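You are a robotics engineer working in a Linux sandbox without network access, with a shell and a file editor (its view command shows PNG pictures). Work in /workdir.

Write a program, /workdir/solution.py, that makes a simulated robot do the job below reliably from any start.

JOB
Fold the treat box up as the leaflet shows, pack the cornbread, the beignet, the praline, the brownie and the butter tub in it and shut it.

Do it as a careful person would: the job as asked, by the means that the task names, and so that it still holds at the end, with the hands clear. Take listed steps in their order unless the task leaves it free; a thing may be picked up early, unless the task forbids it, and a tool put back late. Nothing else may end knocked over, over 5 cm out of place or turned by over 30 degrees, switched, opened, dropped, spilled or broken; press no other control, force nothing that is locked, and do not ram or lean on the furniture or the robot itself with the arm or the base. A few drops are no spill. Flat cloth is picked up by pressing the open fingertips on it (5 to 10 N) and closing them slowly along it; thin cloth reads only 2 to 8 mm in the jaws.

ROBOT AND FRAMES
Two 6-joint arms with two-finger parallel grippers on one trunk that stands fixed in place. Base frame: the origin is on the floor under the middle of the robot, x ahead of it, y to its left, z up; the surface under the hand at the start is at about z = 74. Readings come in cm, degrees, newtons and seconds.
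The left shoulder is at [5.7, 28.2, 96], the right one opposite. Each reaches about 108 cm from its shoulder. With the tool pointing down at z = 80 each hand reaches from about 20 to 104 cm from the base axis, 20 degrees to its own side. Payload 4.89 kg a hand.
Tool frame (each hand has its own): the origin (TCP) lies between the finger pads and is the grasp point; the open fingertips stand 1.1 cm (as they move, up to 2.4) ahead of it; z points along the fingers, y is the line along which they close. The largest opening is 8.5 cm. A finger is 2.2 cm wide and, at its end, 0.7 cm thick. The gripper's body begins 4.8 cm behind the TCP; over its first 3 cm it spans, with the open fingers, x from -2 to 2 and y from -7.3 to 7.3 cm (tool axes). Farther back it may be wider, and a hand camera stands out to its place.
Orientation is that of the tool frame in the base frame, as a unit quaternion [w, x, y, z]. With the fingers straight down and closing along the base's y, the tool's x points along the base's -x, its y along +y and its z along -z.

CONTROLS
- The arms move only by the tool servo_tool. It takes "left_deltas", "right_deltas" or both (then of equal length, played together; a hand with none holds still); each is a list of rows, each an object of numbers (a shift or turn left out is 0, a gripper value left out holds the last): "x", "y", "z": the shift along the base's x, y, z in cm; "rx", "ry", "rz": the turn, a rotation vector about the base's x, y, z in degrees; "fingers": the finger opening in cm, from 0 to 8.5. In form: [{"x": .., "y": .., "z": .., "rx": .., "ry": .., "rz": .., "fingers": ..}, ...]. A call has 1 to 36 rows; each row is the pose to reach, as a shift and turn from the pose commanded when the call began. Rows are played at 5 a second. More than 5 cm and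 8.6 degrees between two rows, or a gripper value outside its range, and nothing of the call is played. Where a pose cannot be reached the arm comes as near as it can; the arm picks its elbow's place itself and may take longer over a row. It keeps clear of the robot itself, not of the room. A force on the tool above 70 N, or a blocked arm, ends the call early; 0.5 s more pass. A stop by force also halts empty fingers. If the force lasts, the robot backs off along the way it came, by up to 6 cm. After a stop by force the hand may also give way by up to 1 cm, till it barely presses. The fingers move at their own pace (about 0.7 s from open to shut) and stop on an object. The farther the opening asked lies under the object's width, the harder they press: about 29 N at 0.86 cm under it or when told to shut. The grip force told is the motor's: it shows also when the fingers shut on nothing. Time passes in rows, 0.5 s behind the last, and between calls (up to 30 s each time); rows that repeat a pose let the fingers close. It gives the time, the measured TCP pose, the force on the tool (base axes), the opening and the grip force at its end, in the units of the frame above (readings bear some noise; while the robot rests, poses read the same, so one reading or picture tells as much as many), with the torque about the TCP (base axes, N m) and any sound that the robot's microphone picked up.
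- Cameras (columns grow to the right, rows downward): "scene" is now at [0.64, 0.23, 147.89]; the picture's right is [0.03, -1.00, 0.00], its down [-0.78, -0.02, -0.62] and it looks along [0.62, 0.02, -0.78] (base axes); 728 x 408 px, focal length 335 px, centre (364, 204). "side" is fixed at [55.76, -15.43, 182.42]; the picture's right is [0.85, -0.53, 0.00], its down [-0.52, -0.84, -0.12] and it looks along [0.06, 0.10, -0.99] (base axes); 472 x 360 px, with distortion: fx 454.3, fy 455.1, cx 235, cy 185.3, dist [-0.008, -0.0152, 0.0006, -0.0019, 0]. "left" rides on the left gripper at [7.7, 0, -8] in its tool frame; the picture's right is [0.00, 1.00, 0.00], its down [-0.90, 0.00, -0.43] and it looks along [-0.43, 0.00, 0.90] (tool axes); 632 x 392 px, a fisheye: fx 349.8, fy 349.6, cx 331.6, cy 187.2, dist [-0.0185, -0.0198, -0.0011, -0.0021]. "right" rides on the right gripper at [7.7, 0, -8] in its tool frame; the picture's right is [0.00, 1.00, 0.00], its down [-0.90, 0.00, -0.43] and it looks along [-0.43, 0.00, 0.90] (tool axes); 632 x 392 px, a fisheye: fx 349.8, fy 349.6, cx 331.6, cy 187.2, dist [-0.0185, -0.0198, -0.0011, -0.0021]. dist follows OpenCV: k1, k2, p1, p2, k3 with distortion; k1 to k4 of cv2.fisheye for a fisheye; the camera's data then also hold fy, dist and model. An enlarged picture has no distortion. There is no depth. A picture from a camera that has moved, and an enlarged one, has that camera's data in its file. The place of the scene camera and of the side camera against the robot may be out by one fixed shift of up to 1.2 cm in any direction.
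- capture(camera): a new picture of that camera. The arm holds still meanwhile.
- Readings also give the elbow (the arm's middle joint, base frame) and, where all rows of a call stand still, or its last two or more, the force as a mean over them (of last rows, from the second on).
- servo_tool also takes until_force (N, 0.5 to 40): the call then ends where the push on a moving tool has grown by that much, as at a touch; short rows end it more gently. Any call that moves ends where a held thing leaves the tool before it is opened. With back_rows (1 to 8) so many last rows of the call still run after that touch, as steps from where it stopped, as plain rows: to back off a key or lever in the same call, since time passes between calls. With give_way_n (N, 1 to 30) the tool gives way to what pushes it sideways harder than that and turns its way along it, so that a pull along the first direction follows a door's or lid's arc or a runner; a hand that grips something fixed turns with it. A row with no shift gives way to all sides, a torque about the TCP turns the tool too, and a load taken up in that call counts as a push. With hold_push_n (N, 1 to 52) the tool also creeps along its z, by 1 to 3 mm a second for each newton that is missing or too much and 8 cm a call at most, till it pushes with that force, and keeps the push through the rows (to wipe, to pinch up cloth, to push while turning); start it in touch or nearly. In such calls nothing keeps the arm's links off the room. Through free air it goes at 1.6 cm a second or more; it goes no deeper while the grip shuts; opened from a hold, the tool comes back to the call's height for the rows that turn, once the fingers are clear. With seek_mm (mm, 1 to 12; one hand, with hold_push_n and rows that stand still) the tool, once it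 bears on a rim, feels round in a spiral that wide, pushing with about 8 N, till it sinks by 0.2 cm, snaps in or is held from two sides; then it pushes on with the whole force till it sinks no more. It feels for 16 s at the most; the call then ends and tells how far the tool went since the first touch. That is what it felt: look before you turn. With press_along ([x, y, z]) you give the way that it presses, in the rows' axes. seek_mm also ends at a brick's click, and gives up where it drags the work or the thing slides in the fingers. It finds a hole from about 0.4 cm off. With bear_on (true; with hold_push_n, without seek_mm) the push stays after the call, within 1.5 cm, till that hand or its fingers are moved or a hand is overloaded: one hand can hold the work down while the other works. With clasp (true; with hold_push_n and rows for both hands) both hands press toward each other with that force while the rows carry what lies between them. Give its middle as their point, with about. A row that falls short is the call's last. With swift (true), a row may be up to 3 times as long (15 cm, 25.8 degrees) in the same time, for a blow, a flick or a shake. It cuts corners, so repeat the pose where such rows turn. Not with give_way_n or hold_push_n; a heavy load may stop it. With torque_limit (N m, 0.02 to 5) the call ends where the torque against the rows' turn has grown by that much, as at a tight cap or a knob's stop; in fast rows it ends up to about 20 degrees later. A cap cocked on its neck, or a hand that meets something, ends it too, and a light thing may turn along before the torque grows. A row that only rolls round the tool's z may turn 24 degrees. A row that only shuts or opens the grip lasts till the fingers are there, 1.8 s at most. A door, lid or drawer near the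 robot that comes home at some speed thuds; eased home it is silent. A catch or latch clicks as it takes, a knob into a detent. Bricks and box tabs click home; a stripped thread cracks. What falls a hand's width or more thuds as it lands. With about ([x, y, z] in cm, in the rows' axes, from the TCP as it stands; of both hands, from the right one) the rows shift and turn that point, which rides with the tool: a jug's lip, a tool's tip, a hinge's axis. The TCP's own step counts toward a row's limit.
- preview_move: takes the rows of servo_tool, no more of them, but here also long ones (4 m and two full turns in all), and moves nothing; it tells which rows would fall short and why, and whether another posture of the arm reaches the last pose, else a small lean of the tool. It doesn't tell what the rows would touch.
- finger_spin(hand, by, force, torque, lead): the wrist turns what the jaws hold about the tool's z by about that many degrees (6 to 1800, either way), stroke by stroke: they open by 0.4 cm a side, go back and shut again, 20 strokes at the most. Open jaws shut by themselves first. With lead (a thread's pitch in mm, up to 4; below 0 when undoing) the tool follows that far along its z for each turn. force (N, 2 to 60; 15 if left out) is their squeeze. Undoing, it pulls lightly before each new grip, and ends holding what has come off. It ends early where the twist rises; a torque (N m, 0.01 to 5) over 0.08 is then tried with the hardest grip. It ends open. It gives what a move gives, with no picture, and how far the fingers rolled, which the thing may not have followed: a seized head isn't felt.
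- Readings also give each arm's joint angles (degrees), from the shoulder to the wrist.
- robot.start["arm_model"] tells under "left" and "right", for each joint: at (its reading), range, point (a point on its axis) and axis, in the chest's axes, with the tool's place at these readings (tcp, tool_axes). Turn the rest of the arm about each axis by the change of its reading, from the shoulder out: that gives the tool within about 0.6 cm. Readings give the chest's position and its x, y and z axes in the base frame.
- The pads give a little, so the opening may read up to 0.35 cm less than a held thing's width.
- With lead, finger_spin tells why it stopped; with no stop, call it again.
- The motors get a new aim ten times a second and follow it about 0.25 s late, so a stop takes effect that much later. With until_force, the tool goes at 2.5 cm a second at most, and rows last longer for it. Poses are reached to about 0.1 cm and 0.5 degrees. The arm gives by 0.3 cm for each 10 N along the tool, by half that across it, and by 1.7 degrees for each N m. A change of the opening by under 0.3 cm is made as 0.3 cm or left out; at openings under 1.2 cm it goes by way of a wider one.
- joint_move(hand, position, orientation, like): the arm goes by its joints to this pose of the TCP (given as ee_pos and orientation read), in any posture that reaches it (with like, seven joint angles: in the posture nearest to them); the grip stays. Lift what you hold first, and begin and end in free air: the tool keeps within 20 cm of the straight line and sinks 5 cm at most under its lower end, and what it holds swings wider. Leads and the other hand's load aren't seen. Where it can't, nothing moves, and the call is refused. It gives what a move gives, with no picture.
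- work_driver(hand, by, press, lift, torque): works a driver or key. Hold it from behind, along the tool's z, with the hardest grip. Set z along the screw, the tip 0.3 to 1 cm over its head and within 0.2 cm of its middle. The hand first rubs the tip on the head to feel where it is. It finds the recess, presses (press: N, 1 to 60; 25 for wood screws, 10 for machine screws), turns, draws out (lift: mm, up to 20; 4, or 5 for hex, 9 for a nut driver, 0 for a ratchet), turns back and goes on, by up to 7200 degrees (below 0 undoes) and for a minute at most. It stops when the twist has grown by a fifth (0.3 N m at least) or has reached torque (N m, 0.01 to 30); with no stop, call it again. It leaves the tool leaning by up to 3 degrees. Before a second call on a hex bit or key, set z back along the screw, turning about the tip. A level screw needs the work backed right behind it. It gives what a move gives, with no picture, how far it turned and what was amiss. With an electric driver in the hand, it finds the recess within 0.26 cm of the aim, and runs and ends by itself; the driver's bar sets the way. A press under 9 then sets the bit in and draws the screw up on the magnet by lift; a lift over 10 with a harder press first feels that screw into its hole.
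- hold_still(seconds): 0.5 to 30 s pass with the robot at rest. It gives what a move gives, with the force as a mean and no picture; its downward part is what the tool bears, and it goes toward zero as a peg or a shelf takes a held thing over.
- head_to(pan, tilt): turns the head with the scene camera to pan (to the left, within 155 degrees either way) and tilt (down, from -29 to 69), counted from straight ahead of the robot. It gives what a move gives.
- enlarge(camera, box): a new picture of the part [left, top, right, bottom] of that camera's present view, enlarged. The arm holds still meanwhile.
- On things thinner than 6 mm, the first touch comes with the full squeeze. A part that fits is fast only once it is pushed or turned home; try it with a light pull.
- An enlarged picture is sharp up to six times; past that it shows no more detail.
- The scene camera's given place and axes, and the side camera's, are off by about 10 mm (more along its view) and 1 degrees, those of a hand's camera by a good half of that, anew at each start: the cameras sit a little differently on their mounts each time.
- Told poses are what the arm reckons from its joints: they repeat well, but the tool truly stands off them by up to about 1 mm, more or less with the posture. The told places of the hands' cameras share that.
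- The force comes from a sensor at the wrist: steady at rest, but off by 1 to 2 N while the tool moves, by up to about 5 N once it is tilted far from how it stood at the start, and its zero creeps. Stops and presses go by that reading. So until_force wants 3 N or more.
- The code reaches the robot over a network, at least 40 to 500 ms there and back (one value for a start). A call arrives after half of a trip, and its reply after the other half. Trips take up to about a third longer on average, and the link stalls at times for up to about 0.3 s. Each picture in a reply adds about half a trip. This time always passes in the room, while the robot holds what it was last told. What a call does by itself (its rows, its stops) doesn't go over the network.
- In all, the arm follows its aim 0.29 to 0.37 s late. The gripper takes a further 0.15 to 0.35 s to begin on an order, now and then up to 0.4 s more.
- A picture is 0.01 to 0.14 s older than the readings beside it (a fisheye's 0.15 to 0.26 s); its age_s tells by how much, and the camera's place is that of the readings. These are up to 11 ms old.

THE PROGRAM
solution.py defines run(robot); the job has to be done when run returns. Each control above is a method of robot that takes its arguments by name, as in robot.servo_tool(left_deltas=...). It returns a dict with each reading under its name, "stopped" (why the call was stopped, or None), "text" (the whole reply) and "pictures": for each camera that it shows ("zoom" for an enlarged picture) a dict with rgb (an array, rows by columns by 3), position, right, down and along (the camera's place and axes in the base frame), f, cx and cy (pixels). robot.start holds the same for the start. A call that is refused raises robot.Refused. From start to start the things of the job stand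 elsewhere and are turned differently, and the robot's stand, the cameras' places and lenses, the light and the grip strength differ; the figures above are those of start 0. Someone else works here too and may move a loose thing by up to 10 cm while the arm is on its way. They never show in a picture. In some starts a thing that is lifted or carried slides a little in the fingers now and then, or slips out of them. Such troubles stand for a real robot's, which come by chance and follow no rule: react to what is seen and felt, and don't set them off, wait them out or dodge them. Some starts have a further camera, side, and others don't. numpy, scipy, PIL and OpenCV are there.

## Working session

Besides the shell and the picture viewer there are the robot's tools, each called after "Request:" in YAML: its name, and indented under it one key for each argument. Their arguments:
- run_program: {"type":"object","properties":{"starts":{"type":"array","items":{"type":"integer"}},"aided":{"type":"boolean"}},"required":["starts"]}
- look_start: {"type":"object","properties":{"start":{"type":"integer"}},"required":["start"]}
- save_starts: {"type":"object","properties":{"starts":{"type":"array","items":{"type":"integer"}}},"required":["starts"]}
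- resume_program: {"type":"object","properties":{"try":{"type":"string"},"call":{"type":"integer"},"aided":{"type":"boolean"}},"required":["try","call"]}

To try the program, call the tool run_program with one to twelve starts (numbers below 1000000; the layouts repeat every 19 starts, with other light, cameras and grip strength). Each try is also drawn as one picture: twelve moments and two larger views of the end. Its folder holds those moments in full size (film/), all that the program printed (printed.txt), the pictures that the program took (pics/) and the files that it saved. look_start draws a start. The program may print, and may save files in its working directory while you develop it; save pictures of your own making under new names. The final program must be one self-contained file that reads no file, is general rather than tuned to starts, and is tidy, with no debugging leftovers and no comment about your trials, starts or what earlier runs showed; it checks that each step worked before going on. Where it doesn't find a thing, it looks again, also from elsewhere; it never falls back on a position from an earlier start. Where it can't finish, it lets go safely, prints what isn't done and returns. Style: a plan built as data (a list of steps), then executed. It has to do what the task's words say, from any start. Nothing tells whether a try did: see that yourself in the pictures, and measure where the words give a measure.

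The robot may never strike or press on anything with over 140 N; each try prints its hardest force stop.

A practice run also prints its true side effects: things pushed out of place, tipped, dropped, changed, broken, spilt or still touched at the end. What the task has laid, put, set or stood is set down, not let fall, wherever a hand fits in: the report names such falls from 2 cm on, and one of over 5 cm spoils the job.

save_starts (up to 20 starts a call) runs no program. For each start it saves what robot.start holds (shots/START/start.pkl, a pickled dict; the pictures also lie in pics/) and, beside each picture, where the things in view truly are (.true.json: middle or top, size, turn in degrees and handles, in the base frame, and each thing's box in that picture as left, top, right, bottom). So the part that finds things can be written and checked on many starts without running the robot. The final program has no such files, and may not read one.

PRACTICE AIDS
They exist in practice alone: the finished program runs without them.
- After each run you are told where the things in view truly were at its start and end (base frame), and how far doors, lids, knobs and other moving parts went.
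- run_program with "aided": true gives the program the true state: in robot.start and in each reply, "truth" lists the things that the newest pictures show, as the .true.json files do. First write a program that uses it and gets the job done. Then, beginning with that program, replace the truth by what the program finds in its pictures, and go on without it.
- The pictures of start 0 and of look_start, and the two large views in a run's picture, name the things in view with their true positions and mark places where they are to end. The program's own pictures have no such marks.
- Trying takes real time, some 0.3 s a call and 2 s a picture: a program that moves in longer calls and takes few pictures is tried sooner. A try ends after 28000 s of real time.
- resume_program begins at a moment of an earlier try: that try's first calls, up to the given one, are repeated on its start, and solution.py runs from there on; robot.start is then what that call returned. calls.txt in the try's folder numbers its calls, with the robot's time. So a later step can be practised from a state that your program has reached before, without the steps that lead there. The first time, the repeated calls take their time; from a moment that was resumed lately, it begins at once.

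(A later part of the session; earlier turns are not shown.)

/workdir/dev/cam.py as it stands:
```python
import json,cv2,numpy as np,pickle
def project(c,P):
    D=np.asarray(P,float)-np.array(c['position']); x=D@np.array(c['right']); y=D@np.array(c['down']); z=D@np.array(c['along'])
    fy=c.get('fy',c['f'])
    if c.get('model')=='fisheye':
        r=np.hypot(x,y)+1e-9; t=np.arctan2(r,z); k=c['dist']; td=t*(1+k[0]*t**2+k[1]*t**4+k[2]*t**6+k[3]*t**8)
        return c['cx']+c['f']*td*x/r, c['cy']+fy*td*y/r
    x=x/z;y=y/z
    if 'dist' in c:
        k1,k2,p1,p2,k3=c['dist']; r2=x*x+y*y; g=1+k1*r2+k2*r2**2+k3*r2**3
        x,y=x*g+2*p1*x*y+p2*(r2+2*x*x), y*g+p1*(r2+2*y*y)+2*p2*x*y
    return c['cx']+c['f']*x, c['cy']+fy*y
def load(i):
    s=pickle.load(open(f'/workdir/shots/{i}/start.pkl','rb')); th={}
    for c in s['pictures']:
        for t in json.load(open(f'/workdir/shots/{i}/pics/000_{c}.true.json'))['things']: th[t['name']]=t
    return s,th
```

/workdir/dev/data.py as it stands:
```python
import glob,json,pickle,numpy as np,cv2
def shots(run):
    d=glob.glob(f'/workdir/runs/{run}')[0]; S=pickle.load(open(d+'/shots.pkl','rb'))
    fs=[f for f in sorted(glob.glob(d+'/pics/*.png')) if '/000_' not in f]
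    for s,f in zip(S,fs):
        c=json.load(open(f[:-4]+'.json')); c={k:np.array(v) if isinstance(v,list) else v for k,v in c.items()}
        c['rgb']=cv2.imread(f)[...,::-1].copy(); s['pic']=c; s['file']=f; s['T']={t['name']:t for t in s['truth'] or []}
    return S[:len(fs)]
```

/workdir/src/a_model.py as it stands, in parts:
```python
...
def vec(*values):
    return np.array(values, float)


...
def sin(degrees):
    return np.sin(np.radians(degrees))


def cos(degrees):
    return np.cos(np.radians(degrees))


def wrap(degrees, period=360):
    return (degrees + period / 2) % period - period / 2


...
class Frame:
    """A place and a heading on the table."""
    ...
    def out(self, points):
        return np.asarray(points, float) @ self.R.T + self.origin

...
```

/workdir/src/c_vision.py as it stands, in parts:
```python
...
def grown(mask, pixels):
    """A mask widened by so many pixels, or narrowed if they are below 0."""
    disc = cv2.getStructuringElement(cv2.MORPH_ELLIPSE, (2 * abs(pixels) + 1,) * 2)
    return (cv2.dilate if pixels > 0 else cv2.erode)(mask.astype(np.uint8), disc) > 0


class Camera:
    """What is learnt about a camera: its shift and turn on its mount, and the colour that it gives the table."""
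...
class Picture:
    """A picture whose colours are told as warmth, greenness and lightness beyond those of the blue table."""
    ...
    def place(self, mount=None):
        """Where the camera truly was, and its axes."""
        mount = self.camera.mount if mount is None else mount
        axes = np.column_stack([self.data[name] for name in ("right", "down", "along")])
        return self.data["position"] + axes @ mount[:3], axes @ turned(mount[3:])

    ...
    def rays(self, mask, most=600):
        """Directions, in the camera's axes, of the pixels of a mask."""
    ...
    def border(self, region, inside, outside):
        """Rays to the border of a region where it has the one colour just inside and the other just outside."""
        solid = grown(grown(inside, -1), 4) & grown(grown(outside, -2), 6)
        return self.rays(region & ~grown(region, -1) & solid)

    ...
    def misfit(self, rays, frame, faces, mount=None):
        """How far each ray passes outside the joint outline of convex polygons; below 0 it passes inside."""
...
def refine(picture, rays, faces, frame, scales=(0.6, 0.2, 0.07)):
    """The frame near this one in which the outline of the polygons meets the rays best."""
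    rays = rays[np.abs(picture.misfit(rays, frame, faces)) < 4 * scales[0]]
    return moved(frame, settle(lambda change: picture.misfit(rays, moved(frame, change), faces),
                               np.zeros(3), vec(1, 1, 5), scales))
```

```bash
cd /workdir; cat > /tmp/t4.py <<'E'
import sys,pickle,time; sys.path.insert(0,'dev')
for f in ('a_model','b_arms','c_vision'): exec(open(f'src/{f}.py').read())
from data import *
np.set_printoptions(precision=2,suppress=True,linewidth=200)
M=pickle.load(open('/tmp/mounts.pkl','rb'))
SZ={"cornbread":(4.6,4.6,2.3),"beignet":(4.7,4.5,2.4),"praline":(4.3,4.1,1.8),"brownie":(4.2,4.2,2.1),"butter tub":(4.5,4.5,2.3)}
def slices(size,nh,nv,taper=0):
    a=np.arange(24)*15.0; ring=np.c_[cos(a),sin(a)]/((np.abs(cos(a))**nh+np.abs(sin(a))**nh)**(1/nh))[:,None]
    return [np.c_[ring*size[:2]/2*(1-abs(h)**nv)**(1/nv)*(1+taper*(h-1)/2),np.full(24,size[2]*(1+h)/2)] for h in (-.93,-.6,-.2,.2,.6,.93)]
D={n:[] for n in SZ}
for st in (0,2,5,8,12,14):
    S=shots(f'047_start{st}'); cam=Camera(); cam.mount,cam.table_colour=M[st]['left']
    for s in S[9:]:
        P=Picture(s['pic'],cam); solid=(P.colour[...,0]>0.35); r=P.border(solid,solid&(P.colour[...,2]>-0.9),P.teal|P.blue)
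        P.rays.__func__.__defaults__=(3000,); r=P.border(solid,solid,P.teal|P.blue)
        for n in SZ:
            if s['tag'] in (n,'board'):
                t=s['T'][n]; F=Frame((*t['centre'][:2],74.8),t['yaw']); f=slices(vec(*SZ[n]),4,6)
                k=np.abs(P.misfit(r,F,f))<0.8; D[n].append((P,r[k][::2],F,s['tag']=='board',st))
for n in SZ:
    p=vec(*SZ[n][:2],4,6,0)
    for it in range(3):
        f=slices(vec(p[0],p[1],SZ[n][2]),*p[2:]); Fs=[refine(P,r,f,F,(0.2,0.07)) for P,r,F,_,_ in D[n]]
        p=least_squares(lambda p:np.concatenate([P.misfit(r,G,slices(vec(p[0],p[1],SZ[n][2]),*p[2:])) for (P,r,*_),G in zip(D[n],Fs)]),p,loss='cauchy',f_scale=.07,bounds=([3,3,1.9,1.5,-.3],[6,6,30,30,.3]),max_nfev=8).x
    f=slices(vec(p[0],p[1],SZ[n][2]),*p[2:]); m=np.concatenate([P.misfit(r,G,f) for (P,r,*_),G in zip(D[n],Fs)])
    E=np.array([[*(G.origin-F.origin)[:2],wrap(G.yaw-F.yaw)] for (P,r,F,*_),G in zip(D[n],Fs)]); b=np.array([x[3] for x in D[n]])
    print(n,p,'mad',np.median(np.abs(m)).round(3),'board',E[b].mean(0),E[b].std(0),'hover',E[~b].mean(0),E[~b].std(0),np.abs(E[~b]).max(0))
E
OMP_NUM_THREADS=1 python3 /tmp/t4.py | cut -c1-400
```

```text
cornbread [ 4.54  5.08 30.   13.3   0.12] mad 0.02 board [ 0.14 -0.07 -0.48] [0.18 0.22 0.35] hover [-0.09 -0.06 -0.46] [0.1  0.16 0.22] [0.23 0.29 0.82]
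beignet [4.82 4.6  3.68 3.46 0.  ] mad 0.029 board [-0.01  0.05  0.27] [0.1  0.07 0.43] hover [ 0.02 -0.    1.89] [0.09 0.09 1.97] [0.14 0.15 3.86]
praline [ 3.92  3.61  2.9   2.45 -0.3 ] mad 0.022 board [ 0.05  0.02 -1.26] [0.07 0.07 0.98] hover [0.09 0.06 3.03] [0.07 0.08 5.52] [ 0.2  0.2 17.9]
brownie [ 4.14  4.43 30.   11.99  0.07] mad 0.017 board [ 0.02  0.01 -0.1 ] [0.07 0.09 0.44] hover [-0.02 -0.01 -0.49] [0.07 0.09 0.36] [0.11 0.22 0.93]
butter tub [4.86 4.82 1.94 6.98 0.06] mad 0.023 board [ 0.08 -0.08 -0.05] [0.11 0.18 0.99] hover [ 0.28  0.03 -0.74] [0.07 0.14 1.07] [0.4  0.23 2.61]
```

```bash
cd /workdir; cat > /tmp/t5.py <<'E'
exec(open('/tmp/t4.py').read().split("D={n")[0])
from cam import project
rows=[]
for st in (2,12):
    S=shots(f'047_start{st}'); cam=Camera(); cam.mount,cam.table_colour=M[st]['left']; row=[]
    for s in S[11::2]:
        P=Picture(s['pic'],cam); n=s['tag']; t=s['T'][n]; F=Frame((*t['centre'][:2],74.8),t['yaw'])
        c=dict(s['pic']); c['position'],A=P.place(); c['right'],c['down'],c['along']=A.T
        u0,v0=map(int,project(c,F.out((0,0,1)))); im=s['pic']['rgb'].copy(); solid=P.colour[...,0]>0.35; im[solid&~grown(solid,-1)]=(0,255,0)
        im=cv2.resize(im[v0-85:v0+85,u0-85:u0+85],None,fx=1.6,fy=1.6)
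        f=slices(vec(*SZ[n]),{'cornbread':20,'brownie':20,'butter tub':2}.get(n,3),20 if n not in('beignet','praline') else 3)
        for q in (f[0],f[3],f[-1]):
            u,v=project(c,F.out(q)); cv2.polylines(im,[np.int32(np.c_[u-u0+85,v-v0+85]*1.6)],True,(255,0,0),1)
        row.append(im)
    rows.append(np.hstack(row))
cv2.imwrite('/tmp/a.png',np.vstack(rows)[...,::-1])
E
OMP_NUM_THREADS=1 python3 /tmp/t5.py
```

```text
(no output)
```

View /tmp/a.png

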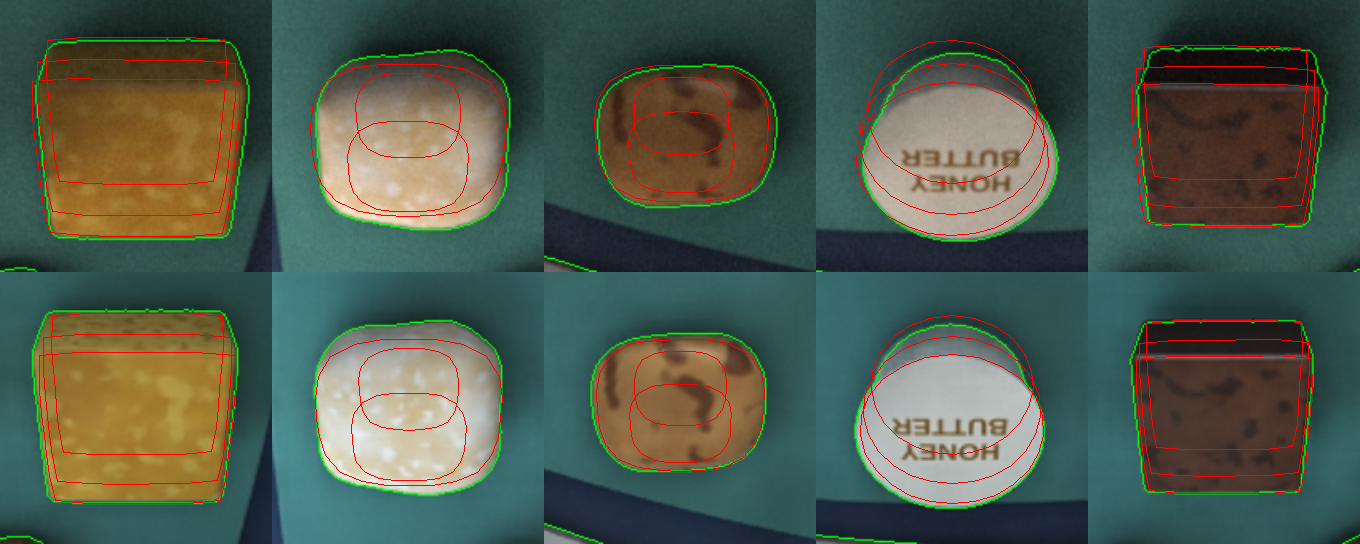

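```bash
cd /workdir; grep -h "^seq\|^cornbread\|^beignet\|^praline\|^brownie\|^butter" runs/04[1-4]*/printed.txt | cut -c1-150 | head -70; sed -n 1,14p runs/042*5/solution.py >/dev/null; tail -16 runs/043_start3/solution.py | cut -c1-200
```

```text
cornbread [4.6, 4.6, 2.3] [(0.15, 4.71, 0.0), (0.0, 4.65, 0.0), (-0.1, 4.55, 1.3), (-0.2, 4.37, 0.2), (-0.3, 4.37, 0.0)]
beignet [4.7, 4.5, 2.4] [(0.15, 4.92, 0.2), (0.0, 4.71, 0.0), (-0.1, 4.65, 1.2), (-0.2, 4.55, 1.1), (-0.3, 4.49, 1.4)]
praline [4.3, 4.1, 1.8] [(0.15, 4.49, 0.1), (0.0, 4.28, 0.0), (-0.1, 4.23, 0.6), (-0.2, 4.07, 0.1), (-0.3, 4.05, 0.8)]
brownie [4.2, 4.2, 2.1] [(0.15, 4.32, 0.0), (0.0, 4.23, 0.0), (-0.1, 4.16, 1.3), (-0.2, 3.91, 1.3), (-0.3, 3.89, 1.6)]
butter tub [4.5, 4.5, 2.3] [(0.15, 4.65, 0.1), (0.0, 4.55, 0.0), (-0.1, 4.44, 0.1), (-0.2, 4.37, 0.1), (-0.3, 4.23, 0.1)]
cornbread 4.6 4.83:0.2 4.41:6.1 4.41:6.5 4.41:5.9 z80.3 [4.6, 4.6, 2.3] 4.51:1.2 {}
beignet 4.7 4.91:0.1 4.47:6.1 4.47:5.5 4.47:6.3 z80.2 [4.7, 4.5, 2.4] 4.64:0.3 {}
praline 4.3 4.56:0.2 4.12:5.2 4.12:6.4 4.12:5.7 z80.0 [4.3, 4.1, 1.8] 4.24:1.1 {}
brownie 4.2 4.51:0.0 3.84:1.5 3.84:1.9 3.84:2.2 z80.0 [4.2, 4.2, 2.1] 4.16:0.4 {}
butter tub 4.5 4.72:0.1 4.47:9.8 4.47:9.6 4.47:10.2 z80.2 [4.5, 4.5, 2.3] 4.47:2.6 {}
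cornbread 4.6 4.88:0.1 4.36:10.7 4.36:11.1 4.36:11.3 z80.2 [4.6, 4.6, 2.3] 4.52:1.0 {}
beignet 4.7 4.92:0.1 4.44:9.9 4.44:9.7 4.44:9.6 z80.3 [4.7, 4.5, 2.4] 4.6:0.7 {}
praline 4.3 4.6:0.2 4.04:10.8 4.04:11.3 4.04:11.2 z80.0 [4.3, 4.1, 1.8] 4.24:0.9 {}
brownie 4.2 4.52:0.0 3.72:2.5 3.72:3.1 3.69:2.6 z80.0 [4.2, 4.2, 2.1] 4.12:0.5 {}
butter tub 4.5 4.8:0.1 4.48:19.5 4.48:19.4 4.48:19.3 z80.2 [4.5, 4.5, 2.3] 4.48:1.4 {}
cornbread 4.6 4.89:0.0 4.52:1.8 4.52:2.1 4.52:2.0 z80.3 [4.6, 4.6, 2.3] 4.55:0.9 {}
beignet 4.7 4.91:0.1 4.63:0.3 4.63:0.5 4.63:0.7 z80.2 [4.7, 4.5, 2.4] 4.63:0.1 {}
praline 4.3 4.55:0.0 4.21:1.4 4.21:1.5 4.21:1.3 z80.0 [4.3, 4.1, 1.8] 4.24:0.9 {}
brownie 4.2 4.52:0.1 4.11:0.0 4.11:0.0 4.11:0.1 z75.8 [4.2, 4.2, 2.1] 4.11:0.0 {}
butter tub 4.5 4.81:0.0 4.47:1.1 4.47:1.5 4.47:0.9 z80.2 [4.5, 4.5, 2.3] 4.47:0.6 {}
cornbread 4.6 4.84:0.2 4.51:2.7 4.51:2.2 4.51:2.9 z80.2 [4.6, 4.6, 2.3] 4.56:1.1 {}
beignet 4.7 4.92:0.1 4.6:1.2 4.6:0.8 4.6:1.4 z80.2 [4.7, 4.5, 2.4] 4.6:0.7 {}
praline 4.3 4.6:0.1 4.2:1.2 4.2:1.3 4.2:1.8 z80.0 [4.3, 4.1, 1.8] 4.24:1.0 {}
brownie 4.2 4.39:0.0 3.92:0.8 3.92:0.8 3.92:1.7 z80.1 [4.2, 4.2, 2.1] 4.15:0.9 {}
butter tub 4.5 4.75:0.1 4.49:4.2 4.49:4.0 4.49:3.9 z80.2 [4.5, 4.5, 2.3] 4.49:1.1 {}
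seq (0.6, -0.2, 0.6, -0.2, 0.6, -0.2, 0.25, -0.1)
cornbread 4.6 5.25:0.0 4.51:2.5 5.21:0.0 4.47:3.2 5.27:0.0 4.43:0.0 4.83:0.0 4.56:0.0
beignet 4.7 5.35:0.1 4.47:6.1 5.31:0.0 4.47:5.2 5.35:0.0 4.6:1.6 5.0:0.0 4.6:1.0
praline 4.3 4.91:0.0 4.2:2.2 4.87:0.0 4.16:3.3 4.96:0.1 4.12:7.0 4.56:0.0 4.2:1.7
butter tub 4.5 5.08:0.0 4.47:4.4 5.12:0.0 4.47:4.1 5.12:0.1 4.47:4.2 4.81:0.0 4.47:1.5
seq (1.6, -0.3, 0.25, -0.1)
cornbread 4.6 6.17:0.2 4.44:5.0 4.92:0.0 4.56:1.2
beignet 4.7 6.24:0.1 4.44:0.8 4.92:0.0 4.63:0.1
praline 4.3 5.92:0.1 4.15:3.1 4.56:0.1 4.28:0.5
butter tub 4.5 6.24:0.0 4.49:6.6 4.8:0.0 4.49:1.2
seq (0.25, -0.3, 0.25, -0.3, 0.25, -0.1)
cornbread 4.6 4.88:0.1 4.44:4.1 4.81:0.0 4.44:6.0 4.88:0.0 4.53:1.2
beignet 4.7 4.92:0.0 4.49:5.6 4.97:0.0 4.49:1.9 4.97:0.1 4.55:0.1
praline 4.3 4.55:0.1 4.12:4.8 4.6:0.0 4.07:2.9 4.55:0.0 4.21:0.3
butter tub 4.5 4.81:0.0 4.49:9.2 4.76:0.1 4.49:9.8 4.76:0.1 4.49:2.4
            job.travel(left=f.tip((0,0,9),tool(180),6.2))
            A.reply=A.robot.capture(camera="left"); truth(job)
        A.move("left",[f.tip((0,0,0.75),tool(180),6.2)],dwell=1)
        out=[]
        def rd(): out.append(f"{A.reply['left_grip_width']}:{A.reply['left_finger_force']}")
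        A.move("left",[f.tip((0,0,0.75),tool(180),w+0.25)],dwell=3); rd()
        A.move("left",[f.tip((0,0,0.75),tool(180),w-d)],dwell=3); rd()
        A.wait(2); rd()
        A.move("left",[f.tip((0,0,5),tool(180),w-d)],dwell=2); rd(); t=truth(job)[n]; out.append(f"z{t['centre'][2]} {t['size']}")
        if t["centre"][2]>78: A.move("left",[f.tip((0,0,0.8),tool(180),w-d)],dwell=1)
        else: A.move("left",[f.tip((0,0,5),tool(180),6.2),f.tip((0,0,0.8),tool(180),6.2)],dwell=1)
        A.move("left",[f.tip((0,0,0.75),tool(180),w+0.3)],dwell=4)
        A.move("left",[f.tip((0,0,0.75),tool(180),w-0.1)],dwell=4); rd()
        A.move("left",[f.tip((0,0,0.75),tool(180),6.2)],dwell=4)
        A.move("left",[f.tip((0,0,9),tool(180),6.2)])
        print(n,w,*out,{k:v for k,v in truth(job)[n].items() if k not in('name','centre','size','yaw','tilt','foot_top_z','box')})
```

```bash
cd /workdir; ls -la . src dev; wc -l src/* dev/*.py; cat src/a_model.py
```

```text
.:
total 76
drwxr-xr-x  8 agent agent  4096 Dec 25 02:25 .
drwxr-xr-x 22 root  root   4096 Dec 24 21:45 ..
drwxr-xr-x  2 agent agent  4096 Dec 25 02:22 dev
drwxr-xr-x  2 agent agent  4096 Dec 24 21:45 pics
drwxr-xr-x 66 agent agent  4096 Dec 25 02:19 runs
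drwxr-xr-x 21 agent agent  4096 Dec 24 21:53 shots
-rw-r--r--  1 agent agent 44736 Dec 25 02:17 solution.py
drwxr-xr-x  2 agent agent  4096 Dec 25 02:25 src
drwxr-xr-x  3 agent agent  4096 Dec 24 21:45 start0

dev:
total 376
drwxr-xr-x 2 agent agent   4096 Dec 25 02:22 .
drwxr-xr-x 8 agent agent   4096 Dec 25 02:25 ..
-rw-r--r-- 1 agent agent  14646 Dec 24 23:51 a_core.py
-rw-r--r-- 1 agent agent  23661 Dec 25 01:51 b_skills.py
-rw-r--r-- 1 agent agent  23661 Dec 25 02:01 b_skills_v1.py
-rw-r--r-- 1 agent agent    858 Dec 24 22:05 cam.py
-rw-r--r-- 1 agent agent    497 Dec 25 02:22 data.py
-rw-r--r-- 1 agent agent   4135 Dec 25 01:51 dbg.py
-rw-r--r-- 1 agent agent   1109 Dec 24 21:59 e1.py
-rw-r--r-- 1 agent agent   2294 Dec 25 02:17 e10.py
-rw-r--r-- 1 agent agent    933 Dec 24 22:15 e2.py
-rw-r--r-- 1 agent agent   2165 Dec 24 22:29 e3.py
-rw-r--r-- 1 agent agent   1050 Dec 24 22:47 e4.py
-rw-r--r-- 1 agent agent    344 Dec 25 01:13 e5.py
-rw-r--r-- 1 agent agent   1341 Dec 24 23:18 e6.py
-rw-r--r-- 1 agent agent   1363 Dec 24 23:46 e7.py
-rw-r--r-- 1 agent agent    566 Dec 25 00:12 e8.py
-rw-r--r-- 1 agent agent   1074 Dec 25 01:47 e9.py
-rw-r--r-- 1 agent agent   1777 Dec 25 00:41 fake.py
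-rw-r--r-- 1 agent agent   1787 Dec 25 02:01 feas.py
-rw-r--r-- 1 agent agent    942 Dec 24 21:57 geo.py
-rw-r--r-- 1 agent agent   2200 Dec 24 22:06 kin.py
-rw-r--r-- 1 agent agent   4071 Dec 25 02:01 layouts.pkl
-rw-r--r-- 1 agent agent   5386 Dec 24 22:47 lib0.py
-rwxr-xr-x 1 agent agent    455 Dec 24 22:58 mk.sh
-rw-r--r-- 1 agent agent    800 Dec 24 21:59 mont.py
-rw-r--r-- 1 agent agent   2419 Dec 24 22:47 ops0.py
-rw-r--r-- 1 agent agent 197764 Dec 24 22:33 probe.pkl
-rw-r--r-- 1 agent agent    996 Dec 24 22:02 rect.py
-rw-r--r-- 1 agent agent    332 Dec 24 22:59 t.py
-rw-r--r-- 1 agent agent   1135 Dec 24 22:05 top.py

src:
total 36
drwxr-xr-x 2 agent agent 4096 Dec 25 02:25 .
drwxr-xr-x 8 agent agent 4096 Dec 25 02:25 ..
-rw-r--r-- 1 agent agent 6069 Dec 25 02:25 a_model.py
-rw-r--r-- 1 agent agent 8963 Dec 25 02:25 b_arms.py
-rw-r--r-- 1 agent agent 7079 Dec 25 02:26 c_vision.py
   170 src/a_model.py
   186 src/b_arms.py
   139 src/c_vision.py
   347 dev/a_core.py
   438 dev/b_skills.py
   438 dev/b_skills_v1.py
    17 dev/cam.py
     8 dev/data.py
    71 dev/dbg.py
    25 dev/e1.py
    41 dev/e10.py
    17 dev/e2.py
    32 dev/e3.py
    22 dev/e4.py
     3 dev/e5.py
    21 dev/e6.py
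    22 dev/e7.py
    18 dev/e8.py
    17 dev/e9.py
    36 dev/fake.py
    27 dev/feas.py
    17 dev/geo.py
    43 dev/kin.py
    92 dev/lib0.py
    13 dev/mont.py
    37 dev/ops0.py
    19 dev/rect.py
     5 dev/t.py
    19 dev/top.py
  2340 total
"""Folds the flat treat box as its leaflet shows, packs the five foods in it and shuts it.

Lengths are in cm and angles in degrees. The box frame has its origin on the table under the middle
of the box's base, y toward the front wall and x across, toward the side that is farther from the robot.
"""
import re
from collections import namedtuple
from itertools import product

import cv2
import numpy as np
from scipy.optimize import least_squares
from scipy.spatial.distance import cdist
from scipy.spatial.transform import Rotation

HANDS = ("left", "right")
OTHER = {"left": "right", "right": "left"}
X, Y, Z = np.eye(3)
DOWN = np.diag([-1.0, 1.0, -1.0])
Pose = namedtuple("Pose", "p R w")


class Trouble(Exception):
    """A step did not work out."""


class NoWay(Trouble):
    """The arms cannot get there."""


# ---------------------------------------------------------------- geometry

def vec(*values):
    return np.array(values, float)


def unit(v):
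    return np.asarray(v, float) / np.linalg.norm(v)


def sin(degrees):
    return np.sin(np.radians(degrees))


def cos(degrees):
    return np.cos(np.radians(degrees))


def wrap(degrees, period=360):
    return (degrees + period / 2) % period - period / 2


def heading(v):
    return np.degrees(np.arctan2(v[1], v[0]))


def turned(rotvec):
    return cv2.Rodrigues(np.radians(np.asarray(rotvec, float)))[0]


def rotvec_of(R):
    return np.degrees(Rotation.from_matrix(R).as_rotvec())


def tool(camera, toward=0.0, lean=0.0):
    """Fingers down with the hand camera at one heading, then the wrist leant toward another."""
    return turned(lean * vec(-sin(toward), cos(toward), 0)) @ turned((camera + 180) * Z) @ DOWN


def tip_length(w):
    """How far the fingertips stand ahead of the TCP at opening w."""
    return np.sqrt(5.715 ** 2 - (w / 2 - 0.6) ** 2) - 3.26


class Frame:
    """A place and a heading on the table."""

    def __init__(self, origin, yaw):
        self.origin, self.yaw, self.R = vec(*origin), float(yaw), turned(yaw * Z)

    def out(self, points):
        return np.asarray(points, float) @ self.R.T + self.origin

    def into(self, points):
        return (np.asarray(points, float) - self.origin) @ self.R

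    def tip(self, point, R, w=0.0, part=(0, 0, 0)):
        """The TCP pose that puts the fingertips, or a part of them in tool axes, at a point of this frame."""
        R = self.R @ R
        return Pose(self.out(point) - R @ (vec(*part) + tip_length(w) * Z), R, w)


def raised(pose, height):
    return Pose(pose.p + height * Z, pose.R, pose.w)


# ---------------------------------------------------------------- the box

CARD = 0.19
WALL = 5.42
Panel = namedtuple("Panel", "parent hinge out outline")


def both_halves(half):
    return half + [(-x, y) for x, y in reversed(half)]


def box_panels():
    """The panels of the flat blank, each with a point of its crease and the way it lies from there."""
    panels = {
        "base": Panel(None, (0, 0), (1, 0), both_halves([(8.6, -7.46), (8.6, 7.46)])),
        "front wall": Panel("base", (0, 7.46), (0, 1), both_halves([(8.65, 7.46), (8.65, 12.87)])),
        "wall top": Panel("front wall", (0, 12.87), (0, 1), both_halves([(8.4, 12.87), (8.4, 13.35)])),
        "inner wall": Panel("wall top", (0, 13.35), (0, 1), both_halves([(8.37, 13.35), (8.08, 18.57)])),
        "back wall": Panel("base", (0, -7.46), (0, -1), both_halves([(8.6, -12.87), (8.6, -7.46)])),
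        "lid": Panel("back wall", (0, -12.87), (0, -1), both_halves([(8.28, -27.07), (8.28, -12.87)])),
        "flap": Panel("lid", (0, -27.07), (0, -1), both_halves([(6.65, -31.67), (7.78, -27.07)])),
    }
    side = [(8.6, -7.23), (14.03, -7.23), (14.03, 7.23), (8.6, 7.23)]
    ear = [(8.85, 7.23), (13.87, 7.23), (13.87, 11.26), (12.88, 13.2), (8.85, 13.2)]
    wing = [(8.28, -13.3), (9.25, -13.46), (10.23, -14.1), (11.15, -15.14), (12.07, -16.55), (13.08, -18.4),
            (13.08, -24.65), (8.28, -26.5)]
    tab = [(3.1, 18.57), (6.39, 18.57), (6.39, 18.77), (3.1, 18.77)]
    for name, sx in (("far", 1), ("near", -1)):
        panels[f"{name} tab"] = Panel("inner wall", (0, 18.57), (0, 1), [(x * sx, y) for x, y in tab])
        panels[f"{name} side"] = Panel("base", (8.6 * sx, 0), (sx, 0), [(x * sx, y) for x, y in side])
        panels[f"{name} wing"] = Panel("lid", (8.28 * sx, -21.5), (sx, 0), [(x * sx, y) for x, y in wing])
        for end, sy in (("front", 1), ("back", -1)):
            panels[f"{name} {end} ear"] = Panel(f"{name} side", (8.6 * sx, 7.23 * sy), (0, sy),
                                                [(x * sx, y * sy) for x, y in ear])
    return panels


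PANELS = box_panels()


def folded(name, points, angles):
    """Where points of a flat panel are in the box frame, with the creases at these angles."""
    points = np.asarray(points, float)
    while name != "base":
        panel = PANELS[name]
        hinge = vec(*panel.hinge, CARD / 2)
        points = (points - hinge) @ turned(np.cross(vec(*panel.out, 0), Z) * angles.get(name, 0)).T + hinge
        name = panel.parent
    return points


def card_faces(angles):
    """Both faces of every panel, as convex polygons in the box frame."""
    faces = []
    for name, panel in PANELS.items():
        faces += np.split(folded(name, [(*corner, z) for z in (0, CARD) for corner in panel.outline], angles), 2)
    return faces


def along_outline(outline, spacing):
    corners = np.array(outline, float)
    return np.vstack([np.linspace(a, b, int(np.linalg.norm(b - a) / spacing) + 1, endpoint=False)
                      for a, b in zip(corners, np.roll(corners, -1, 0))])


def card_points(angles):
    """Points on the card that stands up from the table, for keeping clear of it."""
    points = [vec(0, 0, -50)[None]]
    for name, panel in PANELS.items():
        rim = along_outline(panel.outline, 1.4)
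        flat = np.vstack([rim, (rim[::2] + rim.mean(0)) / 2])
        spots = folded(name, np.c_[flat, np.full(len(flat), CARD / 2)], angles)
        points.append(spots[spots[:, 2] > 0.8])
    return np.vstack(points)
```

```bash
cd /workdir; cat src/b_arms.py
```

```text
# ---------------------------------------------------------------- the arms

JOINT_LIMITS = vec((-165, -90, 12, -60, 15, -168), (165, 107, 156, 268, 165, 168))
LINKS = ((0, 1, 8, 5.5), (1, 2, 3, 5.8), (2, 3, 12, 4.2), (3, 4, 4, 4.2), (4, 5, 4, 4.2), (5, 6, 4, 4.0))
FINGER_BALLS = 6


def arm_joints(hand, pose):
    """The joint angles and the points between the links at a pose, or None where it is out of reach."""
    mirror = vec(1, -1 if hand == "left" else 1, 1)
    shoulder = vec(6, -42, 96)
    along, across = mirror * pose.R[:, 2], mirror * pose.R[:, 0]
    wrist = mirror * pose.p - 24.21 * along
    away = np.hypot(*(wrist - shoulder)[:2])
    if away <= 14:
        return None
    q1 = np.radians(heading(wrist - shoulder)) - np.arcsin(13.4 / away)
    ahead, aside = vec(np.cos(q1), np.sin(q1), 0), vec(-np.sin(q1), np.cos(q1), 0)
    roll = np.arcsin(np.clip(-along @ aside, -0.999, 0.999))
    up = -(along + np.sin(roll) * aside)
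    pitch = np.arctan2(up @ ahead, up[2])
    link = np.cos(pitch) * ahead - np.sin(pitch) * Z
    bend = wrist - 10 * link
    far, high = (bend - shoulder) @ ahead, (bend - shoulder)[2]
    fold = (far ** 2 + high ** 2 - 42.5 ** 2 - 39.2 ** 2) / (2 * 42.5 * 39.2)
    if abs(fold) > 1:
        return None
    q3 = np.arccos(fold)
    q2 = np.arctan2(far, high) - np.arctan2(39.2 * np.sin(q3), 42.5 + 39.2 * fold)
    q6 = np.arctan2(link @ np.cross(along, across), -link @ across)
    elbow = shoulder + 0.7 * aside + 42.5 * (np.sin(q2) * ahead + np.cos(q2) * Z)
    points = np.array([shoulder + 13.8 * aside, elbow + 13.1 * aside, elbow, bend - 12.7 * aside, bend, wrist,
                       wrist + 13 * along])
    return np.degrees([q1, q2, q3, q2 + q3 - pitch, roll + np.pi / 2, q6]), points * mirror


def arm_balls(hand, pose):
    """Balls (x, y, z, radius) that cover an arm, its fingers first, or None where it cannot take the pose."""
    found = arm_joints(hand, pose)
    if found is None or (found[0] < JOINT_LIMITS[0]).any() or (found[0] > JOINT_LIMITS[1]).any():
        return None
    half, tip = pose.w / 2, tip_length(pose.w)
    balls = [(0, s * (half + 0.45), tip - h, 1.1) for h in (1.1, 2.4, 3.7) for s in (1, -1)]
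    balls += [(0, s * (half + 1.4), tip - 5.6, 1.9) for s in (1, -1)]
    balls += [(0, s * (4.5 + 0.2 * half), -6.4, 1.9) for s in (1, -1)]
    balls += [(0, 0, -7.6, 3.0), (-3.4, 0, -10.5, 2.7), (5, 0, -10.8, 2.0), (8.2, 0, -10.3, 2.6)]
    balls = np.array(balls, float)
    balls[:, :3] = balls[:, :3] @ pose.R.T + pose.p
    links = [np.c_[np.linspace(found[1][a], found[1][b], n), np.full(n, radius)] for a, b, n, radius in LINKS]
    return np.vstack([balls] + links)


def gap(a, b):
    return (cdist(a[:, :3], b[:, :3]) - a[:, 3:] - b[:, 3]).min()


def between(hand, a, b, step, turn):
    """Poses from a to b in even rows; the hand spins the way that its last joint allows."""
    def tilt_and_spin(pose):
        axis = np.cross(Z, -pose.R[:, 2])
        tilt = axis * np.degrees(np.arccos(np.clip(-pose.R[2, 2], -1, 1))) / max(np.linalg.norm(axis), 1e-9)
        spin = heading(-(turned(-tilt) @ pose.R)[:, 0])
        found = arm_joints(hand, pose)
        if found is not None:
            joints = (found[0][0] - found[0][5]) * (-1 if hand == "left" else 1)
            spin = joints + wrap(spin - joints)
        return tilt + spin * Z

    first, last = tilt_and_spin(a), tilt_and_spin(b)
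    count = max(1, int(np.ceil(max(np.linalg.norm(b.p - a.p) / step, np.linalg.norm(last - first) / turn) - 1e-6)))

    def at(f):
        now = first + f * (last - first)
        return Pose(a.p + f * (b.p - a.p), turned(now * (1, 1, 0)) @ turned(now * Z) @ DOWN, a.w + f * (b.w - a.w))
    return at, count


def rows_through(paths, step=4.5, turn=7.8):
    """Rows that lead each hand through its poses, the hands keeping pace with each other."""
    rows = {hand: [] for hand in paths}
    for i in range(1, max(map(len, paths.values()))):
        legs = {hand: between(hand, path[min(i - 1, len(path) - 1)], path[min(i, len(path) - 1)], step, turn)
                for hand, path in paths.items()}
        count = max(n for _, n in legs.values())
        for hand, (at, _) in legs.items():
            rows[hand] += [at(k / count) for k in range(1, count + 1)]
    return rows


def nearest_on(poses, point):
    """The pose on the line through these poses that is nearest to a point."""
    found = []
    for a, b in zip(poses, poses[1:]):
        leg = b.p - a.p
        found.append(b._replace(p=a.p + leg * np.clip((point - a.p) @ leg / max(leg @ leg, 1e-9), 0, 1)))
    return min(found, key=lambda pose: np.linalg.norm(pose.p - point))


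class Room:
    """The fixed things. The table's frame has x inward from its front edge and y = 0 at the leaflet's middle."""

    def __init__(self, table):
        self.table = table

    def clearance(self, balls):
        """How far an arm is from the room and from the robot's own stand and shoulder."""
        if balls is None:
            return -20.0
        depth, along, height = self.table.into(balls[:, :3]).T
        radius = balls[:, 3]

        def outside(*beyond):
            beyond = np.array(beyond)
            return np.linalg.norm(np.maximum(beyond, 0), axis=0) + np.minimum(beyond.max(0), 0) - radius

        slope = ((22.4 - depth) * 26.5 + height * 16.6) / np.hypot(26.5, 16.6)
        gaps = [outside(39.0 - depth, height - 14.4), outside(45 - depth, -22 - along), outside(53 - depth),
                outside(slope, height - 26.7, np.abs(along) - 21.2),
                outside(depth - 21, np.abs(along + 7) - 12.5, height - 3.4)[FINGER_BALLS:],
                outside(height)[FINGER_BALLS:], outside(balls[:, 0] - 15, balls[:, 2] - 82)]
        return min(min(g.min() for g in gaps), gap(balls[:FINGER_BALLS + 8], balls[FINGER_BALLS + 8:FINGER_BALLS + 11]) - 3.5)


class Arms:
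    """Moves the two arms and keeps track of what they were told."""

    def __init__(self, robot):
        self.robot, self.reply = robot, robot.start
        self.told = {hand: self.pose(hand) for hand in HANDS}
        self.carrying = False

    def pose(self, hand):
        w, x, y, z = self.reply[hand + "_orientation"]
        return Pose(vec(*self.reply[hand + "_ee_pos"]), Rotation.from_quat([x, y, z, w]).as_matrix(),
                    float(np.clip(self.reply[hand + "_grip_width"], 0, 8.5)))

    def force(self, hand):
        return vec(*self.reply.get(hand + "_mean force", self.reply[hand + "_wrist_force"]))

    def fingertip(self, hand, part=(0, 0, 0)):
        pose = self.pose(hand)
        return pose.p + pose.R @ (vec(*part) + tip_length(pose.w) * Z)

    def take_as_told(self, hand):
        """After pressing, the pose that was told is not known exactly; in free air it is where the hand is."""
        self.told[hand] = self.pose(hand)._replace(w=self.told[hand].w)

    def play(self, rows, **asked):
        """Plays rows of poses and tells whether a touch that was asked for ended them."""
        for first in range(0, max(map(len, rows.values())), 36):
            options = dict(asked)
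            chunk = {hand: poses[first:first + 36] for hand, poses in rows.items()}
            for hand, poses in chunk.items():
                told = self.told[hand]
                options[hand + "_deltas"] = [
                    dict(zip(("x", "y", "z", "rx", "ry", "rz", "fingers"),
                             map(float, np.r_[pose.p - told.p, rotvec_of(pose.R @ told.R.T), np.clip(pose.w, 0, 8.5)])))
                    for pose in poses]
            self.reply = self.robot.servo_tool(**options)
            text, stopped = self.reply["text"], self.reply["stopped"]
            fell_short = "out of reach" in text
            touched = bool(stopped) and "as much as was asked" in text
            for hand, poses in chunk.items():
                if touched:
                    self.told[hand] = nearest_on([self.told[hand]] + poses, self.pose(hand).p)
                elif stopped or fell_short or "hold_push_n" in options:
                    self.told[hand] = self.pose(hand)._replace(w=poses[-1].w)
                else:
                    self.told[hand] = poses[-1]
            if touched:
                return True
            if stopped and "left the tool" in stopped and not self.carrying:
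                row = int(re.search(r"row (\d+)", stopped).group(1))
                return self.play({hand: poses[min(first + row, len(poses)) - 1:] for hand, poses in rows.items()}, **asked)
            if stopped or fell_short:
                raise Trouble(f"a move ended early ({stopped or 'out of reach'})")
        return False

    def move(self, hand, poses, step=4.5, turn=7.8, dwell=0, **options):
        rows = rows_through({hand: [self.told[hand]] + list(poses)}, step, turn)[hand]
        return self.play({hand: rows + rows[-1:] * dwell}, **options)

    def wait(self, seconds):
        self.reply = self.robot.hold_still(seconds=seconds)
```

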